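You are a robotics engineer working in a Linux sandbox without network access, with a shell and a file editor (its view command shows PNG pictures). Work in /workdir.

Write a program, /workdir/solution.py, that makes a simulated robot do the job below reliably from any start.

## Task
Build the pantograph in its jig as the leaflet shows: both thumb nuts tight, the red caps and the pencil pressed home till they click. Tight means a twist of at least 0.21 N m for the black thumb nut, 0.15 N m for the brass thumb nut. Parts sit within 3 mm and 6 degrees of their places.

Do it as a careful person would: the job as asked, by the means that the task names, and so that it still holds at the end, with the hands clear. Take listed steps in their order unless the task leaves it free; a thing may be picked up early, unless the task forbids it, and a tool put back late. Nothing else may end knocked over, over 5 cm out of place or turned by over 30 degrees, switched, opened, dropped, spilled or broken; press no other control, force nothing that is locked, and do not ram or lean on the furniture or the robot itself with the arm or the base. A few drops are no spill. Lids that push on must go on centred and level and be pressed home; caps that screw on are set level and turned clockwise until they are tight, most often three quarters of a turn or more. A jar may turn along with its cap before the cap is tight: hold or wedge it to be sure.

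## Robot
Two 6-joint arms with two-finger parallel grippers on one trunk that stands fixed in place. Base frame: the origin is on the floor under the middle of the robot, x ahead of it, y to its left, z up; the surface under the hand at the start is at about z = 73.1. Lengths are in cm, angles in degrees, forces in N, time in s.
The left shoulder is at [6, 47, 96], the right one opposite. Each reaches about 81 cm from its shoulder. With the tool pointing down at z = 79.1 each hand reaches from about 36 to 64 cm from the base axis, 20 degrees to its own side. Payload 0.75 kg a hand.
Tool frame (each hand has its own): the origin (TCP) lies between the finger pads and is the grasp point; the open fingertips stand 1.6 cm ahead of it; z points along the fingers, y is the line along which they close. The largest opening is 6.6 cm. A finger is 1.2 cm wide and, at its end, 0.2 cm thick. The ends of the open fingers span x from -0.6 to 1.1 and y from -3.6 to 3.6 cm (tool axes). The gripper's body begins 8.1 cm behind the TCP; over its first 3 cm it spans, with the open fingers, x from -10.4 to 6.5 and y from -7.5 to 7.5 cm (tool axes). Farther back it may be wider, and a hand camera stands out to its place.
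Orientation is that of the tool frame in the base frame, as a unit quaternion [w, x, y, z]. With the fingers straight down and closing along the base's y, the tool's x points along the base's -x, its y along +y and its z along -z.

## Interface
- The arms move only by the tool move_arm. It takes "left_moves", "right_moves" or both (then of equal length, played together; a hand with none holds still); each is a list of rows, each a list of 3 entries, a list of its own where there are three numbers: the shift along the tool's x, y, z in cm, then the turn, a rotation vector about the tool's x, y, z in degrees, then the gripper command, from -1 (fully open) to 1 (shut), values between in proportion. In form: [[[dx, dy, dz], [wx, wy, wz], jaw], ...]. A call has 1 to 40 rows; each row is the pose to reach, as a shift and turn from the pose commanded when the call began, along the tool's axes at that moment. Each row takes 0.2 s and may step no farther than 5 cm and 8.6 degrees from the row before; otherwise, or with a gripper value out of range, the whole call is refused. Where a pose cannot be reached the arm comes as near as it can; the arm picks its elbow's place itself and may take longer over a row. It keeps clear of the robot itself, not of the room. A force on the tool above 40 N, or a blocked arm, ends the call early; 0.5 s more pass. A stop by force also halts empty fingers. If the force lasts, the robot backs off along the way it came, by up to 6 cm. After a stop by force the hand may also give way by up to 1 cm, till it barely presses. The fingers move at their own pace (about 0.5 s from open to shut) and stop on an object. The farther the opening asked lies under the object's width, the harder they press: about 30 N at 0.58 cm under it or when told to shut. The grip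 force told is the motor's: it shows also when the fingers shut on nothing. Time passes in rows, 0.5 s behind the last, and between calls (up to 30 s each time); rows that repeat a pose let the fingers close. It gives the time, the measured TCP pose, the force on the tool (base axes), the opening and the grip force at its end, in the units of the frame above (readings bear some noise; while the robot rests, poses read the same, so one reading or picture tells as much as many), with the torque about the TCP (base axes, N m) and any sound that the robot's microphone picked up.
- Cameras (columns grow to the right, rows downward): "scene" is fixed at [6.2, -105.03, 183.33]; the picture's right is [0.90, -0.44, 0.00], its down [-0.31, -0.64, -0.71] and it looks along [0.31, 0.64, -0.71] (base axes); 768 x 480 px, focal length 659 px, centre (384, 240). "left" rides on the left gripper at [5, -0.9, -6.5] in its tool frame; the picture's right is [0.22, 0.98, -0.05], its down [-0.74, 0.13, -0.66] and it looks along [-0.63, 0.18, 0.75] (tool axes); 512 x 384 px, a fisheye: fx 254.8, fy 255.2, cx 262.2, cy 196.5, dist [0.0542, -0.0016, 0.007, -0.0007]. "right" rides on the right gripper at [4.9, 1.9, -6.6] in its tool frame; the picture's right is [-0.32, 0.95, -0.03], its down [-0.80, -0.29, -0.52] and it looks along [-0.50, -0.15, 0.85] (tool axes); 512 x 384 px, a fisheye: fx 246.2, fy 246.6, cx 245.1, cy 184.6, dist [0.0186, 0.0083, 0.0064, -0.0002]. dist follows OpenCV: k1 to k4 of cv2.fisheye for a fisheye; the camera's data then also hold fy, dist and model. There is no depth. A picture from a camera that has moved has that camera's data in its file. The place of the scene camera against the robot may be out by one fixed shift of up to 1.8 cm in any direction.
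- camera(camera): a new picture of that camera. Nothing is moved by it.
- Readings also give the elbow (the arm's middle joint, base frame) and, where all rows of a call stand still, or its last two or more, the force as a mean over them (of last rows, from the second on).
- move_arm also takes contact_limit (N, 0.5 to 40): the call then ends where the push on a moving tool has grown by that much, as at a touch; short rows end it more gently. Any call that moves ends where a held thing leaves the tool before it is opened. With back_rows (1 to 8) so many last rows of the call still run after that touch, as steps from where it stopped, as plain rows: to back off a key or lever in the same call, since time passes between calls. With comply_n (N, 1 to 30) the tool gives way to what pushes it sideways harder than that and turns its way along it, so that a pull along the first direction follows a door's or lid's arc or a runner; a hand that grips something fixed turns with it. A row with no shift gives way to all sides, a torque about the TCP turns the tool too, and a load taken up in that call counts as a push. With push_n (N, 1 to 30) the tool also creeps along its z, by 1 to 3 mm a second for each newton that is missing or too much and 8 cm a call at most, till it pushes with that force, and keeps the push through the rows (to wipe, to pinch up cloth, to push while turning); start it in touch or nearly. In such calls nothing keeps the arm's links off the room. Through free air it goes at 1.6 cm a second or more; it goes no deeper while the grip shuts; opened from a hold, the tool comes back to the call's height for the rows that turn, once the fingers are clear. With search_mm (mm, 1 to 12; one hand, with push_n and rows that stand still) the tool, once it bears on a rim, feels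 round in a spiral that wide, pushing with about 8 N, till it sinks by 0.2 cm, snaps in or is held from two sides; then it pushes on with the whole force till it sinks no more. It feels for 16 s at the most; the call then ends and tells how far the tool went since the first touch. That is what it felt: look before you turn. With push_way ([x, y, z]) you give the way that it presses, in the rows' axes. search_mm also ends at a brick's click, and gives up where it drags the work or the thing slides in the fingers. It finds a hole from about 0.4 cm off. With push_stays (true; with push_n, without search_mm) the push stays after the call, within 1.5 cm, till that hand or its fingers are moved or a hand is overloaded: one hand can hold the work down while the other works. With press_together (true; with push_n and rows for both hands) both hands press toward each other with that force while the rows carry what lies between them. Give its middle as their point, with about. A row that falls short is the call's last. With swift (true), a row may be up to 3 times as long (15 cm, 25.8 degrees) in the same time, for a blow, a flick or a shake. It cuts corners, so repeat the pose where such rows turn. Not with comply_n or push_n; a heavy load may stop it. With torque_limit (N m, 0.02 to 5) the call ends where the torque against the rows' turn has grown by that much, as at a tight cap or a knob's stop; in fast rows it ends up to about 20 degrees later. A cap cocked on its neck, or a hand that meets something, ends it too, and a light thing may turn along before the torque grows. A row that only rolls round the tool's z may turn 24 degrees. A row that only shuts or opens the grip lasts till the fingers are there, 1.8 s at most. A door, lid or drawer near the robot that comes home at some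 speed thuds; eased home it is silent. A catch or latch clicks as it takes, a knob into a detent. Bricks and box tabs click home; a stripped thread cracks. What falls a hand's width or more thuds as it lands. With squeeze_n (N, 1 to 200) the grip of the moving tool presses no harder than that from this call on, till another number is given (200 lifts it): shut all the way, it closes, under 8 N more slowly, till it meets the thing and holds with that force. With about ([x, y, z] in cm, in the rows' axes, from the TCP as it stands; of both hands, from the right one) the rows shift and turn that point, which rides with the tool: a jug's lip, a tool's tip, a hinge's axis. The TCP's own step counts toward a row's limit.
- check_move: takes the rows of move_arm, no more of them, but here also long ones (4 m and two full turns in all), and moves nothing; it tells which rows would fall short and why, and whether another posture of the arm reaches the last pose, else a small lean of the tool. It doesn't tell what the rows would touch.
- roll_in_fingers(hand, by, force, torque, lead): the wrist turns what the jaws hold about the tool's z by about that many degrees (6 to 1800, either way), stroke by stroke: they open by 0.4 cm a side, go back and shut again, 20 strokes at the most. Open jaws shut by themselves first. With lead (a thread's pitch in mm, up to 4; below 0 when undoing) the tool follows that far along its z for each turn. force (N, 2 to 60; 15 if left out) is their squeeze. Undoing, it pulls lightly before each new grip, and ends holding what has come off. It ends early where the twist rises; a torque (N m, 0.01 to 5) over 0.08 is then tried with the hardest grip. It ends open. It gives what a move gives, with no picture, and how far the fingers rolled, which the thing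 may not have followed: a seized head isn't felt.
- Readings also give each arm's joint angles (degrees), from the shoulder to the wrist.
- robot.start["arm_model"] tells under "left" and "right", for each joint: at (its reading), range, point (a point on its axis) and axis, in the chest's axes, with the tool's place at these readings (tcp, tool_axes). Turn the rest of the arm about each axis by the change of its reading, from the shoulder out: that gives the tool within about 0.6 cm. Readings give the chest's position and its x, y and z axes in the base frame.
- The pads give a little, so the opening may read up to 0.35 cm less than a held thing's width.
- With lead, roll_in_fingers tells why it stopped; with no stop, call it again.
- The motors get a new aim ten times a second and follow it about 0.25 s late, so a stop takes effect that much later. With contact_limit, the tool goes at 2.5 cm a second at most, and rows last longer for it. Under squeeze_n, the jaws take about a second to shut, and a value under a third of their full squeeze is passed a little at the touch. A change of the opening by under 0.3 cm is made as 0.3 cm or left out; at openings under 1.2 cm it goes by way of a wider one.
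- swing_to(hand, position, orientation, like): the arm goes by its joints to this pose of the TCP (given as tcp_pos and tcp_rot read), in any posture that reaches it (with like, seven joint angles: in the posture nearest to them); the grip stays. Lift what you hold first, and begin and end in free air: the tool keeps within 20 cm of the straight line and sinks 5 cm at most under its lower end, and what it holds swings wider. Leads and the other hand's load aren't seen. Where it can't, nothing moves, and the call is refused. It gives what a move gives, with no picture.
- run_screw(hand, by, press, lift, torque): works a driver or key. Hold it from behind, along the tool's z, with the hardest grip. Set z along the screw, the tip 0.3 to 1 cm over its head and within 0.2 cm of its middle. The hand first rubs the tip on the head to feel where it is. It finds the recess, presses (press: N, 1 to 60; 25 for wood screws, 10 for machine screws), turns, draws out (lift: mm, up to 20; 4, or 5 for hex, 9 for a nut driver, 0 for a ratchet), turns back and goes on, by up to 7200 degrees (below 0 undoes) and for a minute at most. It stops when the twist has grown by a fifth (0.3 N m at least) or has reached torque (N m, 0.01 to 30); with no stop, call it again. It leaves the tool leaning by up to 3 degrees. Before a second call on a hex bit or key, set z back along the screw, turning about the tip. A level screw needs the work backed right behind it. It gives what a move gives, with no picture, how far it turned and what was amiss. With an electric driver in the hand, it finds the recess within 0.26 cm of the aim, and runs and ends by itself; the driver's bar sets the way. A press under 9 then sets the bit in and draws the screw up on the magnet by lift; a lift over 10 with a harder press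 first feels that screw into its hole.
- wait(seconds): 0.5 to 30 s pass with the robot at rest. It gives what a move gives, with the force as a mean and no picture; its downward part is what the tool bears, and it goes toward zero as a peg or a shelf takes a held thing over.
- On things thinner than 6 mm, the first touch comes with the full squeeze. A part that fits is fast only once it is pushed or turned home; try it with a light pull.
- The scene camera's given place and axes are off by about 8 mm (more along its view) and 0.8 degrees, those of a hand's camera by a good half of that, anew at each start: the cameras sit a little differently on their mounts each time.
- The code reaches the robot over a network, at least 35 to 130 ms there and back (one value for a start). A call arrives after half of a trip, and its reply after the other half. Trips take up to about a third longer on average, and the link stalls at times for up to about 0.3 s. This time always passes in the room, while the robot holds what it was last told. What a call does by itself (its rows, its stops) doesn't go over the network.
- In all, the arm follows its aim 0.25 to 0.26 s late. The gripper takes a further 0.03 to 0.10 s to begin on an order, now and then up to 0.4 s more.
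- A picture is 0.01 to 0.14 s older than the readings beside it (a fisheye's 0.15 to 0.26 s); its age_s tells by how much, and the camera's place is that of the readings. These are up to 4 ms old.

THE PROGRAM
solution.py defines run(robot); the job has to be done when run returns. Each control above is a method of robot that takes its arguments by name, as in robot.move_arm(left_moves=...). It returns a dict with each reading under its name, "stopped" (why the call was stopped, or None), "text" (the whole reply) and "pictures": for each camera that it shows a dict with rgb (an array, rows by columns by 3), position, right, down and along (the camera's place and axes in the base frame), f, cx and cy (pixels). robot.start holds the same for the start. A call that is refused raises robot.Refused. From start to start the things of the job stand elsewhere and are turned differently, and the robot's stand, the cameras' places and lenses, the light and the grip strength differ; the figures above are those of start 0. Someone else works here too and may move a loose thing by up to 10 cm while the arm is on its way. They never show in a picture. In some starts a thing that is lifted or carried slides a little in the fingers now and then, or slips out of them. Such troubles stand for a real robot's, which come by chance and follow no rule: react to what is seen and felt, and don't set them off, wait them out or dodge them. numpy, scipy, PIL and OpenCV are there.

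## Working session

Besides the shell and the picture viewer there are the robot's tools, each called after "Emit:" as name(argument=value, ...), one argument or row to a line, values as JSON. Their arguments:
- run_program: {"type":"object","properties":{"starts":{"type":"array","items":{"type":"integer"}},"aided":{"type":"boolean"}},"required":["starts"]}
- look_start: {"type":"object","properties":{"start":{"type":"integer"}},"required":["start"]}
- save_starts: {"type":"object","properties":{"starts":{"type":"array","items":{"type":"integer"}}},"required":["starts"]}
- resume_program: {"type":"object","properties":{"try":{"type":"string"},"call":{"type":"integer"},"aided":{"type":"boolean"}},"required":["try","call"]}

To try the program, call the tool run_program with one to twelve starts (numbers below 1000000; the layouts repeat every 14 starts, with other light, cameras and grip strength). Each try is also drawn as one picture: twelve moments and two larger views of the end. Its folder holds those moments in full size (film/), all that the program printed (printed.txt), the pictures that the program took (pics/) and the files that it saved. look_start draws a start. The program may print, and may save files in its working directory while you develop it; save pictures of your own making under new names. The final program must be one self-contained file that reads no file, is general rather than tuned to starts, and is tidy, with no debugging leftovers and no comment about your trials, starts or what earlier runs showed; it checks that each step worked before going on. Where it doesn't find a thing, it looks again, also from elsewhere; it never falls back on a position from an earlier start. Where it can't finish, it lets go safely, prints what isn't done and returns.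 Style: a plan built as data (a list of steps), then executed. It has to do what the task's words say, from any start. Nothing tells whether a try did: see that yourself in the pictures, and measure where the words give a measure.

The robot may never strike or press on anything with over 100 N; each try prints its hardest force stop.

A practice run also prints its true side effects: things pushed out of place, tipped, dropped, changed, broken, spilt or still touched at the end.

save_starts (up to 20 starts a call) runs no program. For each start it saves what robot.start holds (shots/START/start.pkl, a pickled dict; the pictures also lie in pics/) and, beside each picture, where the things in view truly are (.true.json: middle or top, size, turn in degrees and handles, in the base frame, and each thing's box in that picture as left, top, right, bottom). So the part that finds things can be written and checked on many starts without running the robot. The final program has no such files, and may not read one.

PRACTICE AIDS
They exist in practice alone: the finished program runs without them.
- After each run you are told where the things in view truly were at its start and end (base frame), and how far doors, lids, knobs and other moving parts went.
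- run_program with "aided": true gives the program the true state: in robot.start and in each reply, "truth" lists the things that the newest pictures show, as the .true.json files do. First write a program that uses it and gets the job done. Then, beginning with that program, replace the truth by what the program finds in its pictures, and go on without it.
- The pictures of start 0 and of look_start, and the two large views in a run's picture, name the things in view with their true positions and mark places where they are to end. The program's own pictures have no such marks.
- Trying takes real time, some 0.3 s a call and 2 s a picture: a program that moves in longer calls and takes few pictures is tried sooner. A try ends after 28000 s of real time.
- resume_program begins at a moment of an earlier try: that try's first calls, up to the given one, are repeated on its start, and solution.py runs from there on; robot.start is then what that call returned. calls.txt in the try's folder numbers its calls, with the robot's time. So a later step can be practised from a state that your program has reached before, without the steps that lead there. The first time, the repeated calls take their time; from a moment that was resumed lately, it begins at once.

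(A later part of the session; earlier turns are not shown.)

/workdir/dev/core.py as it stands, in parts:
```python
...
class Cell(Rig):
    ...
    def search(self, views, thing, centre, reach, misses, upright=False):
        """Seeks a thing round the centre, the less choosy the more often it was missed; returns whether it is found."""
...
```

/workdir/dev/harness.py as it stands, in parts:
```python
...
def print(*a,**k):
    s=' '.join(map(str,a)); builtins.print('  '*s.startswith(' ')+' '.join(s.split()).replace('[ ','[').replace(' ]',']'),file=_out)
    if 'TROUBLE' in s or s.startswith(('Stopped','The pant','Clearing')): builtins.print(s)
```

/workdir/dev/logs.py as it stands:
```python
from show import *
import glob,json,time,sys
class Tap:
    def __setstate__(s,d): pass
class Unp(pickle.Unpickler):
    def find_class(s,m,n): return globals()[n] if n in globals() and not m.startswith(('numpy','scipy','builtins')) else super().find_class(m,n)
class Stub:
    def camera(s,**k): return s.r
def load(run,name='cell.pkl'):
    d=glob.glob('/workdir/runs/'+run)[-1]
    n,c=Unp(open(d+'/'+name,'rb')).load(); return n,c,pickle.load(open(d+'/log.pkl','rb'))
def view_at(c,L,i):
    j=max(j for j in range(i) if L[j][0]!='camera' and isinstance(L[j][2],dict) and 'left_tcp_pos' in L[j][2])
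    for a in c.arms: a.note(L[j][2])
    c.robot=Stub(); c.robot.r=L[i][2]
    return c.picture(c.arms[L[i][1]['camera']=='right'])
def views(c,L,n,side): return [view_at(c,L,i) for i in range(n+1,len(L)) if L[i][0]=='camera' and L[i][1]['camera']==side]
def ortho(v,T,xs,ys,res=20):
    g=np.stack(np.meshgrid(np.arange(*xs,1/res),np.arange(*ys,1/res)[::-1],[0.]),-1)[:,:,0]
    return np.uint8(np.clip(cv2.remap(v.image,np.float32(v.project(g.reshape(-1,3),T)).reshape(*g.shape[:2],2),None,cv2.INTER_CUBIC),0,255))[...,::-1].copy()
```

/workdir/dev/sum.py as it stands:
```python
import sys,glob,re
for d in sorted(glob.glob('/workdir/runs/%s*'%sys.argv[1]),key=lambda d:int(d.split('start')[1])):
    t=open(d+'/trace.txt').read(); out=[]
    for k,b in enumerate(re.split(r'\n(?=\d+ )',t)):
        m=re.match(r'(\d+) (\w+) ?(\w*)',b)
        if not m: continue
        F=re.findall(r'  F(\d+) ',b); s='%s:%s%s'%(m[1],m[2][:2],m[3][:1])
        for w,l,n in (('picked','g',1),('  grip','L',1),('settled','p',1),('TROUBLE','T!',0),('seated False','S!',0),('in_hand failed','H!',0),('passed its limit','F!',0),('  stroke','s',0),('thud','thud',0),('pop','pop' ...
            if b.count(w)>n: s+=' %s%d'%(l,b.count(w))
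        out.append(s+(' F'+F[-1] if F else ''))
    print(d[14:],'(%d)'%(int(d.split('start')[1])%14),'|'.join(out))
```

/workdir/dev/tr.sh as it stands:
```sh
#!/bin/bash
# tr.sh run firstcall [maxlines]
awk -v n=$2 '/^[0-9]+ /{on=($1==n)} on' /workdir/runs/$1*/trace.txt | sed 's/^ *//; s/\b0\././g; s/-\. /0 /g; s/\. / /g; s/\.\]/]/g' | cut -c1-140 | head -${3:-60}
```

Emit:
run_program(
  starts=[28,29,31,32,34,35,36,38,39,40],
)

```text
start 28: the program ran to its end; ended at 682 s after 314 calls; force stops 0; side effects: none; picture: runs/037_start28/film.png
truly, at the start (base frame, cm): anchor block middle [55.3, -42.8, 75.3], turned 87.0 degrees; tracer pin middle [47.1, -54.4, 75.6], turned -104.0 degrees; pivot pin middle [37.7, -37.4, 75.6], turned 173.0 degrees; pivot pin middle [39.0, -45.3, 75.6], turned -62.0 degrees; pivot pin middle [35.4, -49.3, 75.6], turned -35.0 degrees; anchor bar middle [60.8, 34.8, 74.9], turned -32.0 degrees; pencil bar middle [59.5, 30.5, 75.7], turned 147.0 degrees; short bar middle [51.1, 27.9, 74.9], turned 152.0 degrees; short bar middle [49.9, 23.8, 74.9], turned 147.0 degrees; black thumb nut middle [53.8, -49.4, 74.6], turned 120.0 degrees; brass thumb nut middle [47.5, -46.0, 74.6], turned 23.0 degrees; pivot cap middle [45.5, -39.5, 74.5], turned -75.0 degrees; pivot cap middle [43.8, -47.6, 74.5], turned -125.0 degrees; pivot cap middle [41.0, -54.3, 74.5], turned -140.0 degrees; green pencil middle [53.9, -56.1, 78.8], turned 166.0 degrees; parts board middle [46.6, -47.7, 75.8], turned -104.0 degrees
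truly, at the end (base frame, cm): anchor block middle [44.5, 7.0, 75.6], turned 93.0 degrees; tracer pin middle [45.4, -11.4, 75.9], turned -88.0 degrees; pivot pin middle [67.5, -10.4, 76.0], turned -88.0 degrees; pivot pin middle [56.0, -1.6, 76.0], turned -50.0 degrees; pivot pin middle [56.9, -20.2, 76.0], turned -4.0 degrees; anchor bar middle [56.0, -1.7, 75.9], turned -37.0 degrees; pencil bar middle [59.5, 30.5, 75.7], turned 147.0 degrees; short bar middle [51.1, 27.9, 74.9], turned 152.0 degrees; short bar middle [33.4, -5.2, 73.4], turned 89.0 degrees; black thumb nut middle [53.6, -49.4, 74.6], turned 120.0 degrees; brass thumb nut middle [47.4, -46.0, 74.6], turned 23.0 degrees; pivot cap middle [45.4, -39.4, 74.5], turned -75.0 degrees; pivot cap middle [43.7, -47.5, 74.5], turned -125.0 degrees; pivot cap middle [40.8, -54.2, 74.5], turned -140.0 degrees; green pencil middle [53.7, -56.1, 78.8], turned 165.0 degrees; parts board middle [46.5, -47.6, 75.8], turned -105.0 degrees
   TROUBLE ['anchor'] the anchor block does not sit as it should
   TROUBLE ['tracer', 'right'] the short bar is not where it was
   TROUBLE ['tracer', 'right'] no grasp takes the short bar to its place
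   TROUBLE ['tracer', 'right'] no grasp takes the short bar to its place
   TROUBLE ['tracer', 'right'] no grasp takes the short bar to its place
   TROUBLE ['tracer', 'right'] no grasp takes the short bar to its place
   TROUBLE ['tracer', 'right'] no grasp takes the short bar to its place
Stopped: no grasp takes the short bar to its place

start 29: the program ran to its end; ended at 1172 s after 549 calls; force stops 0; side effects: none; picture: runs/037_start29/film.png
truly, at the start (base frame, cm): anchor block middle [46.1, -28.7, 74.2], turned 151.0 degrees; tracer pin middle [48.4, -41.8, 74.5], turned 29.0 degrees; pivot pin middle [34.2, -36.0, 74.6], turned 84.0 degrees; pivot pin middle [35.1, -41.1, 74.6], turned 103.0 degrees; pivot pin middle [37.5, -46.1, 74.6], turned -9.0 degrees; anchor bar middle [64.6, 43.0, 73.7], turned 163.0 degrees; pencil bar middle [63.4, 38.4, 74.5], turned 163.0 degrees; short bar middle [55.2, 36.4, 73.7], turned -10.0 degrees; short bar middle [53.9, 31.3, 73.7], turned 159.0 degrees; black thumb nut middle [50.0, -35.9, 73.5], turned -115.0 degrees; brass thumb nut middle [45.3, -38.4, 73.5], turned -116.0 degrees; pivot cap middle [35.2, -32.9, 73.4], turned 64.0 degrees; pivot cap middle [40.7, -40.7, 73.4], turned 116.0 degrees; pivot cap middle [44.3, -45.0, 73.4], turned -172.0 degrees; green pencil middle [54.3, -38.2, 77.6], turned -149.0 degrees; parts board middle [43.3, -37.4, 74.7], turned -59.0 degrees
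truly, at the end (base frame, cm): anchor block middle [46.5, 16.5, 74.5], turned -92.0 degrees; tracer pin middle [45.8, -1.9, 74.8], turned 88.0 degrees; pivot pin middle [67.8, -2.6, 74.9], turned 148.0 degrees; pivot pin middle [57.0, 6.9, 74.9], turned 52.0 degrees; pivot pin middle [56.5, -11.4, 74.9], turned 28.0 degrees; anchor bar middle [57.1, 6.9, 74.8], turned -42.0 degrees; pencil bar middle [56.5, -11.5, 76.2], turned -142.0 degrees; short bar middle [51.4, 2.5, 75.4], turned -142.0 degrees; short bar middle [51.0, -6.7, 74.8], turned 138.0 degrees; black thumb nut middle [49.9, -35.9, 73.5], turned -115.0 degrees; brass thumb nut middle [45.3, -38.4, 73.5], turned -116.0 degrees; pivot cap middle [66.7, -4.0, 76.6], turned 137.0 degrees; pivot cap middle [40.6, -40.7, 73.4], turned 116.0 degrees; pivot cap middle [44.3, -45.0, 73.4], turned -172.0 degrees; green pencil middle [54.3, -38.2, 77.6], turned -149.0 degrees; parts board middle [43.3, -37.4, 74.7], turned -59.0 degrees
   TROUBLE ['apex'] the red cap does not sit as it should
   TROUBLE ['apex'] the red cap is nowhere to be seen
   TROUBLE ['apex'] the red cap is nowhere to be seen
   TROUBLE ['apex'] the red cap is nowhere to be seen
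   TROUBLE ['apex'] the red cap is nowhere to be seen
   TROUBLE ['apex'] the red cap is nowhere to be seen
Stopped: the red cap is nowhere to be seen

start 31: the program ran to its end; ended at 1250 s after 638 calls; force stops 0; side effects: none; picture: runs/037_start31/film.png
truly, at the start (base frame, cm): anchor block middle [53.5, -21.3, 74.4], turned 110.0 degrees; tracer pin middle [61.3, -33.5, 74.7], turned 145.0 degrees; pivot pin middle [43.3, -35.2, 74.7], turned 137.0 degrees; pivot pin middle [51.7, -37.6, 74.7], turned -95.0 degrees; pivot pin middle [55.9, -39.9, 74.7], turned -127.0 degrees; anchor bar middle [61.6, 46.6, 74.1], turned 6.0 degrees; pencil bar middle [62.1, 40.4, 74.8], turned 180.0 degrees; short bar middle [56.0, 36.5, 74.1], turned 4.0 degrees; short bar middle [57.2, 31.2, 74.1], turned -176.0 degrees; black thumb nut middle [59.7, -25.9, 73.7], turned 78.0 degrees; brass thumb nut middle [57.8, -31.6, 73.7], turned -150.0 degrees; pivot cap middle [49.8, -32.0, 73.6], turned -59.0 degrees; pivot cap middle [52.5, -33.9, 73.6], turned -84.0 degrees; pivot cap middle [56.6, -37.3, 73.6], turned -84.0 degrees; green pencil middle [65.1, -28.3, 77.6], turned -125.0 degrees; parts board middle [55.3, -31.7, 74.8], turned -35.0 degrees
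truly, at the end (base frame, cm): anchor block middle [44.6, 21.0, 74.7], turned 95.0 degrees; tracer pin middle [46.2, 4.0, 75.4], turned -176.0 degrees; anchor bar middle [55.5, 13.4, 74.9], turned -34.0 degrees; pencil bar middle [57.1, -3.7, 76.2], turned -135.0 degrees; short bar middle [50.9, 8.7, 75.8], turned 46.0 degrees; short bar middle [51.7, 0.1, 75.2], turned 145.0 degrees; black thumb nut middle [59.6, -25.9, 73.7], turned 78.0 degrees; brass thumb nut middle [46.2, 3.7, 77.6], turned -116.0 degrees; pivot cap middle [66.6, 5.8, 76.5], turned 65.0 degrees; pivot cap middle [55.5, 13.5, 76.5], turned 15.0 degrees; pivot cap middle [57.2, -3.7, 76.5], turned -54.0 degrees; green pencil middle [65.0, -28.2, 77.6], turned -125.0 degrees; parts board middle [55.3, -31.7, 74.8], turned -35.0 degrees; parts board middle [63.4, 39.9, 73.1], turned -82.0 degrees
   TROUBLE ['anchor'] the anchor block does not sit as it should
   TROUBLE ['anchor'] the anchor block does not sit as it should
   TROUBLE ['tracer', 'left'] the short bar does not sit as it should
   TROUBLE ['apex'] the red cap is not where it was
   TROUBLE ['tracer'] the brass thumb nut does not sit as it should
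   TROUBLE ['tracer'] the brass thumb nut does not sit as it should
   TROUBLE ['tracer'] the brass thumb nut does not sit as it should
   TROUBLE ['tracer'] the brass thumb nut does not sit as it should
   TROUBLE ['tracer'] the brass thumb nut does not sit as it should
   TROUBLE ['tracer'] the brass thumb nut does not sit as it should
Stopped: the brass thumb nut does not sit as it should

start 32: the program ran to its end; ended at 1659 s after 783 calls; force stops 0; side effects: none; picture: runs/037_start32/film.png
truly, at the start (base frame, cm): anchor block middle [70.5, -39.8, 75.1], turned -89.0 degrees; tracer pin middle [60.6, -51.8, 75.4], turned 77.0 degrees; pivot pin middle [52.8, -38.1, 75.4], turned -18.0 degrees; pivot pin middle [51.5, -41.0, 75.4], turned -149.0 degrees; pivot pin middle [51.2, -45.8, 75.4], turned 131.0 degrees; anchor bar middle [52.6, 37.8, 74.8], turned 2.0 degrees; pencil bar middle [53.8, 33.3, 75.5], turned 178.0 degrees; short bar middle [47.8, 26.1, 74.8], turned 175.0 degrees; short bar middle [47.9, 21.5, 74.8], turned 6.0 degrees; black thumb nut middle [65.5, -49.3, 74.4], turned 107.0 degrees; brass thumb nut middle [60.8, -43.9, 74.4], turned -83.0 degrees; pivot cap middle [58.2, -37.6, 74.4], turned 49.0 degrees; pivot cap middle [54.8, -44.0, 74.4], turned 138.0 degrees; pivot cap middle [54.9, -50.9, 74.4], turned 40.0 degrees; green pencil middle [66.9, -53.8, 78.4], turned 163.0 degrees; parts board middle [54.1, 30.2, 73.8], turned -82.0 degrees
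truly, at the end (base frame, cm): anchor block middle [44.5, 8.9, 75.4], turned -85.0 degrees; tracer pin middle [46.4, -8.7, 75.7], turned 93.0 degrees; pivot pin middle [57.8, -16.4, 75.7], turned 147.0 degrees; anchor bar middle [55.9, 1.2, 75.7], turned -34.0 degrees; pencil bar middle [57.9, -16.4, 77.0], turned -134.0 degrees; short bar middle [51.1, -3.8, 76.3], turned 46.0 degrees; short bar middle [52.1, -12.6, 75.7], turned 146.0 degrees; black thumb nut middle [44.5, 8.9, 76.7], turned 108.0 degrees; brass thumb nut middle [46.4, -8.7, 77.4], turned 14.0 degrees; pivot cap middle [67.4, -6.4, 77.3], turned -3.0 degrees; pivot cap middle [56.0, 1.2, 77.3], turned -180.0 degrees; pivot cap middle [57.8, -16.4, 77.3], turned 81.0 degrees; green pencil middle [48.3, -26.3, 78.4], turned -153.0 degrees; parts board middle [60.5, -45.3, 75.6], turned -107.0 degrees; parts board middle [54.3, 29.8, 73.8], turned -82.0 degrees
   TROUBLE ['anchor', 'apex'] the anchor bar does not sit as it should
The pantograph is built.

start 34: the program ran to its end; ended at 1383 s after 829 calls; force stops 0; side effects: none; picture: runs/037_start34/film.png
truly, at the start (base frame, cm): anchor block middle [61.2, -28.2, 74.5], turned 138.0 degrees; tracer pin middle [60.4, -40.0, 74.8], turned -66.0 degrees; pivot pin middle [43.7, -32.0, 74.8], turned 98.0 degrees; pivot pin middle [46.3, -38.6, 74.8], turned -134.0 degrees; pivot pin middle [49.0, -41.3, 74.8], turned 143.0 degrees; anchor bar middle [52.8, 40.9, 74.0], turned 165.0 degrees; pencil bar middle [51.9, 35.6, 74.8], turned 166.0 degrees; short bar middle [44.6, 32.2, 74.0], turned 179.0 degrees; short bar middle [43.1, 27.1, 74.0], turned 176.0 degrees; black thumb nut middle [65.5, -33.5,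 73.8], turned 69.0 degrees; brass thumb nut middle [58.6, -33.6, 73.8], turned -96.0 degrees; pivot cap middle [49.0, -29.7, 73.7], turned 141.0 degrees; pivot cap middle [50.2, -36.4, 73.7], turned -127.0 degrees; pivot cap middle [55.1, -43.4, 73.7], turned 97.0 degrees; green pencil middle [66.7, -37.5, 77.9], turned -159.0 degrees; parts board middle [56.1, -34.9, 75.0], turned -69.0 degrees
truly, at the end (base frame, cm): anchor block middle [46.2, 14.6, 74.8], turned -92.0 degrees; tracer pin middle [45.4, -3.6, 75.1], turned -2.0 degrees; pivot pin middle [67.2, -4.5, 75.1], turned -155.0 degrees; pivot pin middle [56.9, 4.9, 75.2], turned -1.0 degrees; pivot pin middle [55.9, -13.2, 75.1], turned 171.0 degrees; anchor bar middle [55.7, 6.2, 77.3], turned -41.0 degrees; pencil bar middle [51.9, 35.6, 74.8], turned 166.0 degrees; short bar middle [44.6, 32.2, 74.0], turned 179.0 degrees; short bar middle [43.1, 27.1, 74.0], turned 176.0 degrees; black thumb nut middle [65.4, -33.5, 73.8], turned 69.0 degrees; brass thumb nut middle [58.6, -33.7, 73.8], turned -96.0 degrees; pivot cap middle [49.0, -29.7, 73.7], turned 141.0 degrees; pivot cap middle [50.1, -36.4, 73.7], turned -127.0 degrees; pivot cap middle [55.1, -43.4, 73.7], turned 96.0 degrees; green pencil middle [66.7, -37.6, 77.9], turned -159.0 degrees; parts board middle [51.9, 33.1, 73.0], turned -102.0 degrees
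   TROUBLE ['anchor'] the anchor block does not sit as it should
   TROUBLE ['anchor', 'apex'] the anchor bar is not where it was
   TROUBLE ['anchor', 'apex'] the anchor bar does not sit as it should
   TROUBLE ['anchor', 'apex'] the anchor bar does not go in
   TROUBLE ['anchor', 'apex'] the anchor bar does not go in
   TROUBLE ['anchor', 'apex'] the anchor bar does not go in
   TROUBLE ['anchor', 'apex'] the anchor bar does not sit as it should
Stopped: the anchor bar does not sit as it should

start 35: the program ran to its end; ended at 1605 s after 677 calls; force stops 0; side effects: none; picture: runs/037_start35/film.png
truly, at the start (base frame, cm): anchor block middle [65.0, -32.8, 75.0], turned -22.0 degrees; tracer pin middle [62.5, -47.2, 75.2], turned -77.0 degrees; pivot pin middle [47.6, -38.6, 75.3], turned 178.0 degrees; pivot pin middle [51.6, -46.3, 75.3], turned 76.0 degrees; pivot pin middle [53.3, -50.6, 75.3], turned -142.0 degrees; anchor bar middle [40.1, 34.7, 74.4], turned 177.0 degrees; pencil bar middle [40.2, 30.9, 75.2], turned 177.0 degrees; short bar middle [32.4, 25.5, 74.4], turned 0.0 degrees; short bar middle [32.9, 20.6, 74.4], turned -8.0 degrees; black thumb nut middle [68.0, -41.7, 74.2], turned 131.0 degrees; brass thumb nut middle [60.2, -40.9, 74.2], turned -113.0 degrees; pivot cap middle [53.1, -37.3, 74.2], turned 94.0 degrees; pivot cap middle [53.2, -41.9, 74.2], turned 13.0 degrees; pivot cap middle [56.1, -48.9, 74.2], turned 153.0 degrees; green pencil middle [69.1, -45.7, 78.3], turned -167.0 degrees; parts board middle [59.1, -41.6, 75.4], turned -77.0 degrees
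truly, at the end (base frame, cm): anchor block middle [43.2, 9.7, 75.3], turned 92.0 degrees; tracer pin middle [44.2, -8.2, 75.6], turned -1.0 degrees; anchor bar middle [54.3, 1.4, 75.5], turned -37.0 degrees; pencil bar middle [55.2, -16.5, 76.9], turned -137.0 degrees; short bar middle [49.2, -3.4, 76.1], turned -137.0 degrees; short bar middle [49.7, -12.3, 75.5], turned 143.0 degrees; black thumb nut middle [43.2, 9.7, 76.6], turned 113.0 degrees; brass thumb nut middle [44.2, -8.2, 77.2], turned 55.0 degrees; pivot cap middle [65.4, -7.0, 77.2], turned 29.0 degrees; pivot cap middle [54.3, 1.4, 77.2], turned -22.0 degrees; pivot cap middle [55.2, -16.5, 77.2], turned -178.0 degrees; green pencil middle [45.0, -26.0, 78.2], turned -137.0 degrees; parts board middle [40.6, 28.2, 73.5], turned -94.0 degrees; parts board middle [58.8, -41.6, 75.4], turned -77.0 degrees
   TROUBLE ['pencil'] the fingers missed the pencil
The pantograph is built.

start 36: the program ran to its end; ended at 1491 s after 723 calls; force stops 0; side effects: none; picture: runs/037_start36/film.png
truly, at the start (base frame, cm): anchor block middle [67.6, -36.5, 74.8], turned -82.0 degrees; tracer pin middle [60.6, -45.4, 75.0], turned -106.0 degrees; pivot pin middle [53.0, -33.8, 75.1], turned -115.0 degrees; pivot pin middle [50.9, -39.1, 75.1], turned 3.0 degrees; pivot pin middle [52.5, -41.8, 75.1], turned -105.0 degrees; anchor bar middle [51.4, 40.8, 74.4], turned -175.0 degrees; pencil bar middle [52.5, 36.1, 75.1], turned -171.0 degrees; short bar middle [46.5, 29.6, 74.4], turned -3.0 degrees; short bar middle [47.5, 24.7, 74.4], turned -174.0 degrees; black thumb nut middle [67.0, -43.2, 74.1], turned -151.0 degrees; brass thumb nut middle [60.5, -39.8, 74.1], turned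 -21.0 degrees; pivot cap middle [58.0, -34.5, 74.0], turned 38.0 degrees; pivot cap middle [57.0, -37.3, 74.0], turned 61.0 degrees; pivot cap middle [55.9, -45.6, 74.0], turned 136.0 degrees; green pencil middle [66.6, -47.1, 77.9], turned 164.0 degrees; parts board middle [60.3, -39.3, 75.2], turned -106.0 degrees
truly, at the end (base frame, cm): anchor block middle [46.5, 13.9, 75.1], turned -91.0 degrees; tracer pin middle [45.9, -3.0, 75.8], turned 54.0 degrees; anchor bar middle [56.2, 5.3, 75.3], turned -41.0 degrees; pencil bar middle [55.9, -11.5, 76.6], turned -141.0 degrees; short bar middle [51.1, 1.3, 76.2], turned -141.0 degrees; short bar middle [50.9, -7.3, 75.6], turned -41.0 degrees; black thumb nut middle [67.1, -43.3, 74.1], turned -151.0 degrees; brass thumb nut middle [46.2, -2.7, 77.8], turned 32.0 degrees; pivot cap middle [66.0, -3.3, 76.9], turned 148.0 degrees; pivot cap middle [56.3, 5.3, 76.9], turned -166.0 degrees; pivot cap middle [55.9, -11.6, 76.9], turned 151.0 degrees; green pencil middle [66.7, -47.2, 77.9], turned 164.0 degrees; parts board middle [53.4, 33.7, 73.4], turned -81.0 degrees; parts board middle [60.4, -39.4, 75.2], turned -106.0 degrees
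   TROUBLE ['anchor', 'apex'] the anchor bar does not sit as it should
   TROUBLE ['apex', 'pencil'] the pencil bar does not sit as it should
   TROUBLE ['apex', 'pencil'] the pencil bar does not sit as it should
   TROUBLE ['tracer'] the fingers missed the brass thumb nut
   TROUBLE ['tracer'] the brass thumb nut does not sit as it should
   TROUBLE ['tracer'] the brass thumb nut does not sit as it should
   TROUBLE ['tracer'] the brass thumb nut does not sit as it should
   TROUBLE ['tracer'] the brass thumb nut does not sit as it should
   TROUBLE ['tracer'] the brass thumb nut does not sit as it should
Stopped: the brass thumb nut does not sit as it should

start 38: the program ran to its end; ended at 1462 s after 664 calls; force stops 0; side effects: none; picture: runs/037_start38/film.png
truly, at the start (base frame, cm): anchor block middle [72.1, -30.3, 74.6], turned -92.0 degrees; tracer pin middle [69.1, -42.7, 74.9], turned 103.0 degrees; pivot pin middle [53.7, -33.5, 75.0], turned 35.0 degrees; pivot pin middle [55.8, -37.6, 75.0], turned -71.0 degrees; pivot pin middle [58.5, -44.2, 75.0], turned -104.0 degrees; anchor bar middle [53.8, 41.6, 74.2], turned 18.0 degrees; pencil bar middle [55.0, 36.5, 75.0], turned -163.0 degrees; short bar middle [49.7, 29.5, 74.2], turned 13.0 degrees; short bar middle [51.3, 24.8, 74.2], turned 19.0 degrees; black thumb nut middle [74.9, -36.0, 73.9], turned -179.0 degrees; brass thumb nut middle [66.8, -36.0, 73.9], turned 70.0 degrees; pivot cap middle [60.2, -34.3, 73.8], turned 16.0 degrees; pivot cap middle [60.9, -39.7, 73.8], turned 72.0 degrees; pivot cap middle [64.4, -45.1, 73.8], turned -125.0 degrees; green pencil middle [75.7, -40.8, 78.1], turned -163.0 degrees; parts board middle [65.2, -37.2, 75.1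], turned -73.0 degrees
truly, at the end (base frame, cm): anchor block middle [44.5, 12.2, 75.0], turned -86.0 degrees; tracer pin middle [46.1, -6.2, 75.3], turned -179.0 degrees; anchor bar middle [56.3, 4.0, 75.2], turned -35.0 degrees; pencil bar middle [57.9, -14.5, 76.6], turned -135.0 degrees; short bar middle [51.2, -1.2, 75.9], turned -135.0 degrees; short bar middle [52.0, -10.4, 75.2], turned -35.0 degrees; black thumb nut middle [44.5, 12.2, 76.3], turned -154.0 degrees; brass thumb nut middle [46.1, -6.2, 77.0], turned 45.0 degrees; pivot cap middle [68.1, -4.3, 77.0], turned 114.0 degrees; pivot cap middle [56.3, 3.9, 77.0], turned 37.0 degrees; pivot cap middle [57.8, -14.5, 77.0], turned -90.0 degrees; green pencil middle [47.7, -24.7, 78.0], turned -66.0 degrees; parts board middle [56.2, 34.3, 73.2], turned -73.0 degrees
   TROUBLE ['pencil'] the fingers missed the pencil
The pantograph is built.

start 39: the program ran to its end; ended at 1225 s after 562 calls; force stops 0; side effects: none; picture: runs/037_start39/film.png
truly, at the start (base frame, cm): anchor block middle [52.0, -32.8, 74.5], turned -82.0 degrees; tracer pin middle [49.0, -42.7, 74.8], turned 95.0 degrees; pivot pin middle [37.2, -33.4, 74.8], turned 135.0 degrees; pivot pin middle [39.7, -38.0, 74.8], turned -46.0 degrees; pivot pin middle [39.6, -43.3, 74.8], turned 36.0 degrees; anchor bar middle [71.9, 31.9, 74.3], turned 178.0 degrees; pencil bar middle [70.8, 28.1, 75.0], turned 178.0 degrees; short bar middle [65.7, 23.2, 74.3], turned -8.0 degrees; short bar middle [64.5, 18.9, 74.3], turned -15.0 degrees; black thumb nut middle [54.9, -38.8, 73.8], turned -80.0 degrees; brass thumb nut middle [48.3, -38.5, 73.8], turned 26.0 degrees; pivot cap middle [41.4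, -33.6, 73.8], turned -92.0 degrees; pivot cap middle [43.3, -39.3, 73.8], turned 64.0 degrees; pivot cap middle [43.1, -44.1, 73.8], turned -60.0 degrees; green pencil middle [55.3, -42.1, 77.7], turned -175.0 degrees; parts board middle [46.5, -37.0, 75.0], turned -85.0 degrees
truly, at the end (base frame, cm): anchor block middle [47.6, 11.7, 74.8], turned 85.0 degrees; tracer pin middle [46.0, -4.9, 75.6], turned -72.0 degrees; anchor bar middle [56.8, 2.2, 75.1], turned -46.0 degrees; pencil bar middle [55.3, -14.6, 76.3], turned -146.0 degrees; short bar middle [51.5, -1.4, 76.0], turned -147.0 degrees; short bar middle [50.6, -9.7, 75.3], turned -47.0 degrees; black thumb nut middle [54.9, -38.8, 73.8], turned -80.0 degrees; brass thumb nut middle [45.9, -5.1, 77.7], turned -147.0 degrees; pivot cap middle [66.0, -7.1, 76.6], turned -4.0 degrees; pivot cap middle [56.9, 2.3, 76.7], turned 11.0 degrees; pivot cap middle [55.2, -14.6, 76.6], turned -52.0 degrees; green pencil middle [55.3, -42.0, 77.7], turned -175.0 degrees; parts board middle [46.5, -36.9, 75.0], turned -85.0 degrees
   TROUBLE ['tracer'] the brass thumb nut does not sit as it should
   TROUBLE ['tracer'] the brass thumb nut does not sit as it should
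   TROUBLE ['tracer'] the brass thumb nut does not sit as it should
   TROUBLE ['tracer'] the brass thumb nut does not sit as it should
   TROUBLE ['tracer'] the brass thumb nut does not sit as it should
   TROUBLE ['tracer'] the brass thumb nut does not sit as it should
Stopped: the brass thumb nut does not sit as it should

start 40: the program ran to its end; ended at 1491 s after 632 calls; force stops 0; side effects: none; picture: runs/037_start40/film.png
truly, at the start (base frame, cm): anchor block middle [65.8, -32.2, 75.4], turned 66.0 degrees; tracer pin middle [60.3, -45.6, 75.7], turned 85.0 degrees; pivot pin middle [49.3, -32.9, 75.7], turned -114.0 degrees; pivot pin middle [50.6, -40.4, 75.7], turned -156.0 degrees; pivot pin middle [47.4, -42.7, 75.7], turned 139.0 degrees; anchor bar middle [45.3, 41.6, 74.9], turned 8.0 degrees; pencil bar middle [46.3, 37.3, 75.7], turned -170.0 degrees; short bar middle [39.1, 30.2, 74.9], turned -163.0 degrees; short bar middle [39.4, 25.1, 74.9], turned 27.0 degrees; black thumb nut middle [64.7, -41.3, 74.6], turned 76.0 degrees; brass thumb nut middle [59.2, -37.5, 74.6], turned 119.0 degrees; pivot cap middle [55.3, -35.2, 74.6], turned -74.0 degrees; pivot cap middle [56.1, -39.0, 74.6], turned -39.0 degrees; pivot cap middle [53.9, -43.5, 74.6], turned 49.0 degrees; green pencil middle [68.7, -46.5, 78.8], turned 33.0 degrees; parts board middle [58.8, -39.0, 75.9], turned -95.0 degrees
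truly, at the end (base frame, cm): anchor block middle [42.0, 12.5, 75.7], turned 95.0 degrees; tracer pin middle [44.0, -6.0, 76.0], turned -178.0 degrees; pivot pin middle [56.1, -14.1, 76.1], turned 166.0 degrees; anchor bar middle [54.0, 4.5, 76.0], turned -34.0 degrees; pencil bar middle [56.0, -14.1, 77.4], turned -134.0 degrees; short bar middle [49.0, -0.7, 76.6], turned 47.0 degrees; short bar middle [50.1, -10.1, 76.0], turned 146.0 degrees; black thumb nut middle [42.0, 12.5, 77.1], turned 113.0 degrees; brass thumb nut middle [44.0, -6.0, 77.8], turned -2.0 degrees; pivot cap middle [66.1, -3.6, 77.7], turned 37.0 degrees; pivot cap middle [54.1, 4.5, 77.7], turned -78.0 degrees; pivot cap middle [56.1, -14.1, 77.7], turned 63.0 degrees; green pencil middle [46.0, -24.6, 78.8], turned 59.0 degrees; parts board middle [46.1, 33.9, 73.9], turned -85.0 degrees; parts board middle [58.7, -39.0, 75.9], turned -95.0 degrees
The pantograph is built.
```

```bash
cd /workdir; python dev/sum.py 037
```

```text
037_start28 (0) 89:anb g2 L3 p3 T!1|151:trp L2 p2|182:pip|204:pip|231:pip|253:anb p3|289:shb T!6
037_start29 (1) 77:anb g2|110:trp|129:pip L2 p2|163:pip|186:pip|210:anb g2 p2|249:shb|272:shb g2 p2|313:peb g2|351:rec p4 T!6 S!6
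037_start31 (3) 76:anb g4 L3 p3 T!2|164:trp|189:pip g2|224:pip g2|259:pip|280:anb|301:shb|325:shb g2 L2 p3 T!1|379:peb g2|418:rec g2 p2 T!1 F10|487:rec g2 p3 F5|543:rec F14|578:brt p2 T!6
037_start32 (4) 75:anb|94:trp|116:pip|139:pip|165:pip|185:anb g2 L2 p4 T!1|251:shb g2|286:shb g2 p3|334:peb g2|375:rec F18|409:rec L2 p6 F18|477:rec L2 p7 F5|546:brt p2 s7|646:blt s6|728:pe g2 F14|781:en
037_start34 (6) 76:anb g3 L2 p2 T!1|135:trp L2 p2|164:pip|184:pip|206:pip|229:anb g6 L19 p70 T!6 H!2
037_start35 (7) 75:anb|99:trp|121:pip|142:pip|162:pip|182:anb|206:shb|233:shb g2|266:peb g2|299:rec F29|334:rec L2 p6 F10|396:rec F5|423:brt p2 s7|517:blt s7|606:pe g2 T!1 F18|675:en
037_start36 (8) 76:anb g2|112:trp|136:pip|158:pip|181:pip|200:anb g2 L2 p2 T!1|250:shb|269:shb g2 p2|309:peb g4 L3 p3 T!2|402:rec L2 p7 F14|473:rec F10|508:rec p2 F5|541:brt T!6 s8 slip1
037_start38 (10) 75:anb|94:trp|117:pip|137:pip|160:pip|181:anb|199:shb|223:shb g2|258:peb g2|295:rec F14|328:rec F14|364:rec p2 F10|402:brt s6|481:blt s6|596:pe g2 T!1 F10|662:en
037_start39 (11) 77:anb|103:trp|125:pip|146:pip|171:pip|192:anb g2|229:shb|256:shb g2|291:peb g2|326:rec F10|356:rec F18|394:rec p2 F14|431:brt p2 T!6 s7
037_start40 (12) 77:anb|98:trp|122:pip|143:pip|164:pip|185:anb|208:shb|230:shb g2|265:peb g2|301:rec p2 F14|337:rec F5|366:rec F14|396:brt s7|484:blt s8|577:pe g2 F18|630:en
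```

```bash
cd /workdir
dev/tr.sh 037_start31 578 14 | cut -c1-100; dev/tr.sh 037_start36 541 20 | cut -c1-100; dev/tr.sh 037_start39 431 23 | cut -c1-100; grep -h -B2 "tug" runs/037_start3[25]/trace.txt | cut -c1-70
```

```text
578 brass thumb nut ['tracer']
picked right w 2.34/2.43 m .84 lean 20 [.11 .04 .41] [.17 .07 .48]
grip [.01 .03 .07 -.1 -.22 .12] m .82 [52.3 60.3 44.1 -.1 56.7 .1] 0
settled [0 -.07 .64] [  ] [13  -2]
pecked [.12 -.05 .33] [-.1 -.6 -.2] [13  -]
pecked [.31 -.01 .08] [.1 -1.7 -.3] [16  4]
tug [.01 .84 .2]
settled [-.02 -.02 .63] [-.1 -.2 -.1] [-9 1 -3]
pecked [.02 -.09 .06] [.2 -.8 -.1] [15 3 -3]
pecked [.06 -.05 -.16] [.2 -1.3 -.1] [13  2]
tug [.2 .22 .71]
down [.28 .15 .39] [.2 -1.8 -] [16  4]
seated True .74 145 [.11 -.15 .47 8.71 .04 -.4]
TROUBLE ['tracer'] the brass thumb nut does not sit as it should
541 brass thumb nut ['tracer']
picked right w 2.26/2.36 m .81 lean 9 [.35 .1 .71] [.09 .03 .45]
grip [-.04 -.02 .05 .07 -.22 -.13] m .78 [48.3 54.5 52.9 -.4 63.6 .4] 0
settled [-.09 .04 .71] [-.1 1.3 -.1] [6  -1]
pecked [0 .03 -.07] [ .4 -] [4 0 -2]
pecked [.14 -.04 -.25] [-.1 -.2 ] [13 0 3]
tug [0 .01 .35]
down [.16 -.02 -.26] [-.1 -.4 -.1] [6  1]
seated True .79 153 [.04 .02 -.1 -.31 -.33 .77]
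stroke 55 [.21 .29 1.49] [66.2 29.5 165.2] .3 [6 7 -] .02
stroke 54 [.19 .01 .95] [66.2 30.4 160.1] .5 [8 9 -2] .03
stroke 55 [.35 .35 1.65] [67.4 26.7 165] .2 [4 6 ] -.01
stroke 55 [.1 -.08 .38] [67.4 29.1 165.7] 1.2 [  -2] .02
[608] move_arm: stopped in row 36 (right hand): the torque grew by the amount asked; the commanded p
twists [ .09 .14 .2 .22 .21 .24 .2 .2 .2 .19 .22 .23 .21 .04 .02 .03 .05 .01 .02 .03 .01 .02 .04 .01
stroke 54 [.39 .26 1.06] [67.6 27.5 117] .1 [-8 -10 -1] .00
stroke 55 [.15 -.01 .76] [66.2 30.8 164.7] .5 [10 11 -1] -.04
stroke 55 [.21 .1 .81] [65.5 32.1 164.9] .2 [-4 -4 -2] .03
[662] move_arm: stopped in row 5 (right hand): the torque grew by the amount asked; the commanded po
[681] move_arm: stopped in row 2 (right hand): the held thing left the tool; the commanded pose is n
431 brass thumb nut ['tracer']
picked right w 2.30/2.38 m .81 lean 4 [.07 .02 .46] [.04 .01 .44]
grip [-.04 -.01 .06 .86 -.9 -.37] m .76 [46.9 55.2 51.7 -.1 69.2 ] 0
settled [-.03 -.07 .64] [-.2  -.1] [12 -1 -1]
pecked [.21 .02 .3] [.1 -.9 -] [7  ]
pecked [.29 .02 .07] [ -1.7 ] [13 -1 5]
tug [.03 .77 .23]
settled [ -.07 .75] [.1 -.4 -] [-3  -2]
pecked [.09 -.07 -.01] [-.2 -1.3 -.2] [9 0 -]
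pecked [.19 -.07 -.19] [-.2 -1.8 -.1] [11 -1 6]
tug [.05 .04 .25]
down [.22 -.04 -.17] [-.2 -1.9 .1] [13 1 3]
seated True .79 132 [.05 .03 -.02 .43 -.57 -.25]
stroke 55 [.25 .07 1.56] [59.4 43 164.8] .4 [6 5 -1] .02
stroke 55 [.27 .2 .87] [59.4 44.2 165.3] .3 [2 2 -] -.03
stroke 55 [.01 -.09 .38] [59.4 45.3 165.5] .4 [-7 -6 -2] .04
stroke 55 [.07 -.1 .48] [59.3 45.3 165.8] .3 [-6 -5 -2] .04
stroke 54 [-.03 -.21 .15] [59.3 46 160.4] .4 [4 3 -2] .03
stroke 54 [.19 .18 .76] [59.1 45.2 162.3] .5 [-4 -5 -3] -.01
[519] move_arm: stopped in row 5 (right hand): the torque grew by the amount asked; the commanded po
twists [ .21 .18 .23 .26 .29]
stroke 54 [-.54 .47 .06] [59 46.6 -127.6] .3 [0 2 -] .29
seated True .72 148 [-.05 .11 1.1 4.2 -1.45 .66]
  pecked [-0.07 -0.06 0.07] [-0.3 0.6 0.] [12. 0. 4.]
  pecked [0.08 -0.03 0.07] [0.2 -0.1 -0.] [9. 0. 6.]
  tug [0.13 0.82 0.42]
--
  pecked [-0.05 0.01 -0.19] [0.1 -0.2 -0.] [14. -0. 3.]
  pecked [-0.03 0.01 -0.19] [-0. -0.6 0.] [1. -1. 3.]
  tug [0.04 0.06 0.35]
--
  pecked [-0.08 -0.04 -0.22] [0.2 0.1 -0.] [9. -0. -0.]
  pecked [0.13 -0.03 -0.26] [0.1 -0.9 -0.1] [9. -1. 4.]
  tug [-0.01 0.03 0.27]
--
  pecked [-0.04 -0.01 0.04] [0.1 -0.1 -0.1] [10. 1. 4.]
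  pecked [0.18 -0.01 0.05] [-0.1 -1.4 0.1] [9. -0. 7.]
  tug [-0.06 0.65 0.01]
--
  pecked [-0.09 0. -0.14] [-0.1 -1. 0.1] [10. -0. -1.]
  pecked [-0. -0.03 -0.27] [-0.1 -1.6 0.] [11. -0. 4.]
  tug [0.05 0.12 0.16]
--
  pecked [-0.09 0. -0.09] [0. 1.5 -0.1] [7. -0. -1.]
  pecked [0.11 -0. -0.14] [-0.4 -1.6 0.4] [5. 0. 6.]
  tug [-0.03 0.07 0.03]
```

```bash
cd /workdir; grep -l roll_in_fingers dev/x*.py runs/*/calls.txt; grep -h roll_in runs/*/trace.txt | cut -c1-330 | head -4; for s in 32 35 38 40; do grep -h "stroke" runs/037_start$s/trace.txt | awk '{printf "%s/%s ", $5, $7}' | tr -d ']'; echo; done
```

```text
dev/x12.py
runs/027_start13/calls.txt
  [112] roll_in_fingers: the grip shut on nothing ['heard: thud', 'fingers rolled: 140.0', 'strokes: 2', 'stopped: the grip shut on nothing']
  [154] roll_in_fingers: None ['fingers rolled: 403.0', 'strokes: 8']
  [155] roll_in_fingers: None ['fingers rolled: 421.0', 'strokes: 7']
0.77/61.2 0.43/62.2 0.77/61.8 0.71/62.3 0.24/63.4 0.4/63.2 0.15/58.3 0.69/61.9 0.5/62.3 0.59/62.1 0.32/62.7 0.35/62.7 0.33/62.8 
0.59/60.1 0.69/59.9 0.5/60.3 0.52/60.3 0.2/61. 0.17/61.1 0.1/61.6 0.74/72.5 0.87/72.4 0.73/72.9 0.53/73.3 0.43/73.8 0.28/74.2 0.21/74.5 
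0.8/47.3 0.49/48.2 0.25/48.7 0.21/49.3 0.51/49.1 0.15/50.3 0.89/72.1 0.62/72.8 0.7/72.7 0.37/73.4 0.28/73.3 0.4/73. 
0.92/54.7 0.61/55.3 0.52/55.5 0.41/55.7 0.37/56.2 0.05/56.8 0.06/57.5 1.27/78.8 0.83/79.7 0.97/79.8 0.73/80.4 0.62/80.6 0.51/80.9 0.44/81.2 0.36/81.4 
```

```bash
cd /workdir/dev; cat > caps.py <<'E'
"""caps.py run part : per peck: landing (r,t,z) > deep (r,t,z) in tenths of mm"""
import sys,glob,re
for d in sorted(glob.glob('/workdir/runs/'+sys.argv[1]+'*')):
    on=False; out=''
    for l in open(d+'/trace.txt'):
        if re.match(r'\d',l):
            if out: print(d[-2:],out)
            on=sys.argv[2] in l; out=l.split("'")[1][:2]+':' if on else ''; k=0
        elif on and l.split()[0]=='pecked':
            v=[round(100*float(x)) for x in re.search(r'\[(.*?)\]',l).group(1).split()]; k+=1
            out+=(' %d,%d,%d' if k%2 else '>%d,%d,%d')%tuple(v)
        elif on and l.split()[0]=='grip': out+=' |'
    if out: print(d[-2:],out)
E
python caps.py 037 'red cap'
```

```text
29 ap: | -16,-2,-5>0,-7,-7 6,-12,-6>10,-20,-13 -15,13,-10>-11,40,-15 -44,-1,-10>-53,7,-31
31 ap: | -7,-9,-1>6,-4,-5 -11,-1,-10>-7,8,-37
31 le: | -5,7,3>9,5,2 0,6,5>17,-4,-2 -10,1,6>-11,-5,-41
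31 ri: | -16,1,1>-17,0,-35
32 ap: | -11,10,12>-28,6,-61
32 le: | -6,13,1>13,-3,2 -2,-1,1>11,-1,-9 -13,6,0>0,0,0 -10,4,1>7,-2,1 | -8,1,1>11,1,1 3,1,25>-9,6,-37
32 ri: | -16,-2,-7>6,0,-4 -18,4,-1>2,5,-6 -12,-2,-9>-9,-1,-8 -15,4,-6>5,2,-7 | -20,-1,-1>-3,2,-5 -27,3,-4>-7,2,-11 -3,-1,7>-32,3,-70
35 ap: | -22,0,-8>-25,0,-52
35 le: | -15,-1,-4>-1,-1,-4 -21,0,-6>3,-1,-3 -25,-2,-7>-2,-1,-5 -10,5,-5>12,2,-8 | -12,3,-5>13,3,-5 -11,0,12>-19,2,-51
35 ri: | -18,-3,-3>-29,-2,-72
36 ap: | -13,0,6>-4,4,-24 -15,-6,2>-4,-4,1 -7,-3,1>11,2,-9 -15,3,5>3,-1,-1 | -5,3,1>3,-1,1 -13,14,0>6,3,0 -5,-10,-5>-21,-4,-70
36 le: | -11,1,-7>-13,3,-34
36 ri: | -15,4,-5>1,5,-9 -10,2,10>-16,3,-56
38 ap: | -16,16,-3>-20,-13,-51
38 le: | -15,-6,-4>-22,10,-62
38 ri: | -17,1,-3>5,-1,0 -24,-1,14>-16,-2,-31
39 ap: | -7,6,-1>-4,9,-30
39 le: | -16,0,-5>-10,-4,-43
39 ri: | -2,3,0>-1,1,-19 -19,-2,6>-14,3,-31
40 ap: | -17,-2,2>5,4,2 -7,8,14>-20,6,-58
40 le: | -17,2,-1>-27,-5,-55
40 ri: | -13,-3,-9>-15,-2,-29
```

```bash
cd /workdir/dev; python caps.py 037 ' bar' | cut -c1-420 | awk 'NF>4'; for s in 32 34 36; do grep -A400 "anchor bar \[" ../runs/037_start$s/trace.txt | grep -B1 -A1 "seated" | head -$((s==34?11:3)) | cut -c1-90; done; grep -A400 "anchor bar \[" ../runs/037_start34/trace.txt | grep "picked\|grip" | head -8 | cut -c1-120
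```

```text
28 an: | -12,-3,-16>4,4,-22 7,-8,28>18,-9,2 -10,3,-8>7,8,-36
29 an: | 0,2,-7>9,0,-6 -18,6,-30>2,6,-39
29 tr: | -22,0,-71>25,-1,-9 -26,4,-68>-2,-1,-41
31 tr: | -6,3,-10>4,2,-22 7,1,19>10,2,-57 | 1,-2,-3>-6,-2,-58
32 an: | 6,3,1>19,-9,-29 | 4,6,4>29,1,8 6,-7,11>23,-8,7 -22,0,-38>-27,-4,-86
32 tr: | 10,5,24>28,2,-3 -11,-5,-16>10,1,-18 17,8,9>-9,0,-78
34 an: | -120,-6,82>-121,-16,79 -123,-4,76>-120,-12,81 -125,9,75>-119,15,82 -122,3,79>-110,-7,92 | 1,1,84>46,1,179 -91,-5,38>-87,2,42 -74,-11,54>-98,-13,29 -68,7,61>-102,-17,23 | -5,-1,-23>6,0,-46 | -3,1,3>11,-3,-8 -2,-5,-9>18,0,-6 -7,0,-12>-7,-4,-12 0,-6,-10>16,-11,-6 | 0,0,0>14,0,1 -1,2,0>7,6,2 -6,1,-1>15,1,4 9,-15,0>15,-16,4 | 2,-5,-1>18,-1,4 -1,-5,3>15,-1,4 5,-4,0>22,2,3 10,-11,1>21,-6,-1 | 1,-8,2>10,-5,2 -1,-8,-
36 an: | 4,-12,-5>4,-12,-36 | -20,-10,-27>-14,-3,-60
36 tr: | 3,6,17>10,2,-25 -6,-10,-22>-5,3,-33
36 ap: | -1,4,-19>4,2,-31 | 3,1,0>8,2,-29 | -9,-2,-29>-8,1,-51
  down [0.79 0.01 -0.07] [-0.1 -4.9 -0.] [5. -1. 10.]
  seated True 0.65 341 [0.02 -0.17 1.95 -0.46 -1.32 -0.09]
  TROUBLE ['anchor', 'apex'] the anchor bar does not sit as it should
  down [0.51 0.07 -0.94] [0.1 1.3 0.2] [8. -0. 6.]
  seated True 0.49 283 [0.11 0.34 1.69 0.11 0.39 0.73]
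  TROUBLE ['anchor', 'apex'] the anchor bar does not sit as it should
  seated True 0.66 353 [0.02 0.12 2.28 -2.34 -1.03 -0.34]
  picked left w 1.91/2.00 m 0.63 lean 19 [-2.81 -0. -0.2] [-2.86 0. -0.21]
--
  down [0.83 0.02 -0.01] [-0.1 -2.5 -0.] [9. -0. 11.]
  seated True 0.56 317 [0.02 0.24 2.09 -0.42 -0.59 1.03]
  TROUBLE ['anchor', 'apex'] the anchor bar does not sit as it should
  down [0.06 -0.1 -1.43] [-0.1 0. -0.3] [14. 0. 7.]
  seated True 0.77 361 [0.04 -0.19 1.07 -1.96 -3.13 -0.21]
  TROUBLE ['anchor', 'apex'] the anchor bar does not sit as it should
  picked left w 1.93/2.00 m 0.91 lean 0 [0.09 0. 0.14] [-0. -0. 0.19]
  picked left w 1.87/2.00 m 0.84 lean 29 [-6.19 -0. 0.4] [-6.16 -0. 0.42]
  grip [0.34 -0.02 0.25 0.15 3.71 0.08] m 0.68 [-38.2 44.3 71.2 -1.7 46.8 4.6] 0
  grip [0. 0. 0. 0. 0. 0.] m 0.47 [-38.5 44.3 72. -1.6 42.5 4.3] 0
  grip [0. 0. 0. 0. 0. 0.] m 0.46 [-38.4 44.3 72.4 -1.8 42.4 4.8] 0
  picked left w 1.91/2.00 m 0.63 lean 19 [-2.81 -0. -0.2] [-2.86 0. -0.21]
  grip [0.07 -0.02 -0.05 -0.32 -0.17 0.05] m 0.65 [-38.5 56. 52.3 -1.4 56.4 3.7] 0
  grip [0. 0.02 0.04 -0.35 -2. -0.3] m 0.67 [-38.4 56.5 50.8 -1.7 56.8 4.] 0
```

```bash
cd /workdir/dev; for s in 28 29 31 32 34 35 36 38 39 40; do echo -n "$s "; awk '/^[0-9]+ /{on=/anchor block/} on' ../runs/037_start$s/trace.txt | python -c "
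import sys,re
o=''
for l in sys.stdin:
    w=l.split()[0]; b=re.findall(r'\[(.*?)\]',l)
    if w=='picked': o+=' P'+l.split()[1][0]+l.split()[3][:3]
    if w in('landed','sunk'): o+=(' ' if w=='landed' else '>')+','.join(str(round(100*float(x))) for x in b[0].split())+'/%.0f'%float(b[1].split()[1])
    if w=='seated': v=list(map(float,b[0].split())); o+=' S(%.2f %.0f %.0f)'%tuple(v[2:5])
print(o)"; done
```

```text
28  Pr0.7 -6,3,4/2>44,-14,-2/-0 -21,-13,-6/-1>16,-1,-33/-2 S(0.36 -8 -1) S(0.35 -8 -1) Pl0.7 -37,8,-3/1>9,2,-58/-1 S(0.01 0 0)
29  Pr3.3 Pl0.7 -23,8,2/3>8,4,-55/1 S(0.00 -0 -0)
31  Pr3.1 Pl0.6 -21,-1,-10/1>31,12,-31/-2 S(0.33 -1 9) S(0.32 -1 11) Pl0.6 -13,6,-4/3>16,21,-33/1 S(0.31 -0 11) S(0.33 -1 9) Pl0.6 -10,2,-21/3>0,2,-49/2 S(0.04 0 0)
32  Pr0.7 -25,-11,-10/3>5,2,-52/1 S(0.06 -0 0)
34  Pr3.3 Pl0.7 -20,1,-4/2>17,14,-24/-0 S(0.32 0 11) S(0.38 -0 11) Pl0.7 -15,10,-8/4>13,21,-37/2 S(0.06 1 0)
35  Pr0.7 -33,-19,-12/3>12,1,-51/-0 S(0.04 0 -0)
36  Pr0.6 Pl0.6 -21,4,-5/2>-5,2,-53/1 S(0.01 0 0)
38  Pr0.7 -21,-1,7/2>4,-2,-53/0 S(0.05 0 -0)
39  Pr0.6 -26,-10,-13/2>14,-4,-38/0 S(0.05 1 0)
40  Pr0.7 -20,5,9/2>6,3,-51/-0 S(0.05 -0 -0)
```

```bash
cd /workdir/dev; ./tr.sh 037_start34 229 9 | cut -c1-100; ./tr.sh 037_start34 229 900 | grep "grip\|seated\|picked" | awk '{printf "%s%s ", substr($1,1,1), ($1=="seated"? $3 : gensub(/.* m ([.0-9]+).*/,"\\1",1))}' 2>/dev/null; python sn.py 037_start34 'anchor bar' | cut -c1-700
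```

```text
229 anchor bar ['anchor', 'apex']
picked left w 1.93/2.00 m .91 lean 0 [.09  .14] [0 0 .19]
TROUBLE ['anchor', 'apex'] the anchor bar is not where it was
picked left w 1.87/2.00 m .84 lean 29 [-6.19 0 .4] [-6.16 0 .42]
grip [.34 -.02 .25 .15 3.71 .08] m .68 [-38.2 44.3 71.2 -1.7 46.8 4.6] 0
settled [-.62 -.2 1.45] [.4 -4.2 .2] [6 0 -1]
pecked [-1.2 -.06 .82] [.7 -3.4 .3] [7  2]
pecked [-1.21 -.16 .79] [.3 -3.1 .5] [4  1]
settled [-.98 -.01 1.05] [.5 -3.3 .4] [3 0 -2]
p.91 p.84 g.68 g.47 g.46 s.49 s.66 p.63 g.65 g.67 g.64 g.66 g.67 p.55 g.62 g.58 g.61 g.63 g.59 p.58 g.54 g.59 g.62 g.61 g.55 p.64 g.54 s.56 22 n231 grasp  0.91 | 23 n237 in_hand  0.86 | 24 n243 grasp NO  0.07 | 25 n254 grasp  0.84 | 26 n265 in_hand  0.68 | 27 n300 in_hand NO  0.47 | 28 n336 in_hand NO  0.46 | 29 n349 inspect  0.49 | 30 n355 inspect  0.66 | 31 n357 grasp  0.63 | 32 n367 in_hand  0.65 | 33 n391 in_hand  0.67 | 34 n415 in_hand  0.64 | 35 n435 in_hand  0.66 | 36 n465 in_hand  0.67 | 37 n492 in_hand  0.67 | 38 n498 grasp  0.55 | 39 n507 in_hand  0.62 | 40 n537 in_hand  0.58 | 41 n564 in_hand  0.61 | 42 n589 in_hand  0.63 | 43 n618 in_hand  0.59 | 44 n643 in_hand  0.63 | 45 n649 grasp  0.58 | 46 n659 in_hand  0.54 | 47 n690 in_hand  0.59 | 48 n722 in_hand  0.62 | 49 n745 in_hand  0.61 | 50 n767 in_hand  0.55 | 51 n800
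```

```bash
cd /workdir/dev; N=1 K=2 W=520 C=3 G=.7 python sn.py 037_start34 26 32 39
```

```text
(no output)
```

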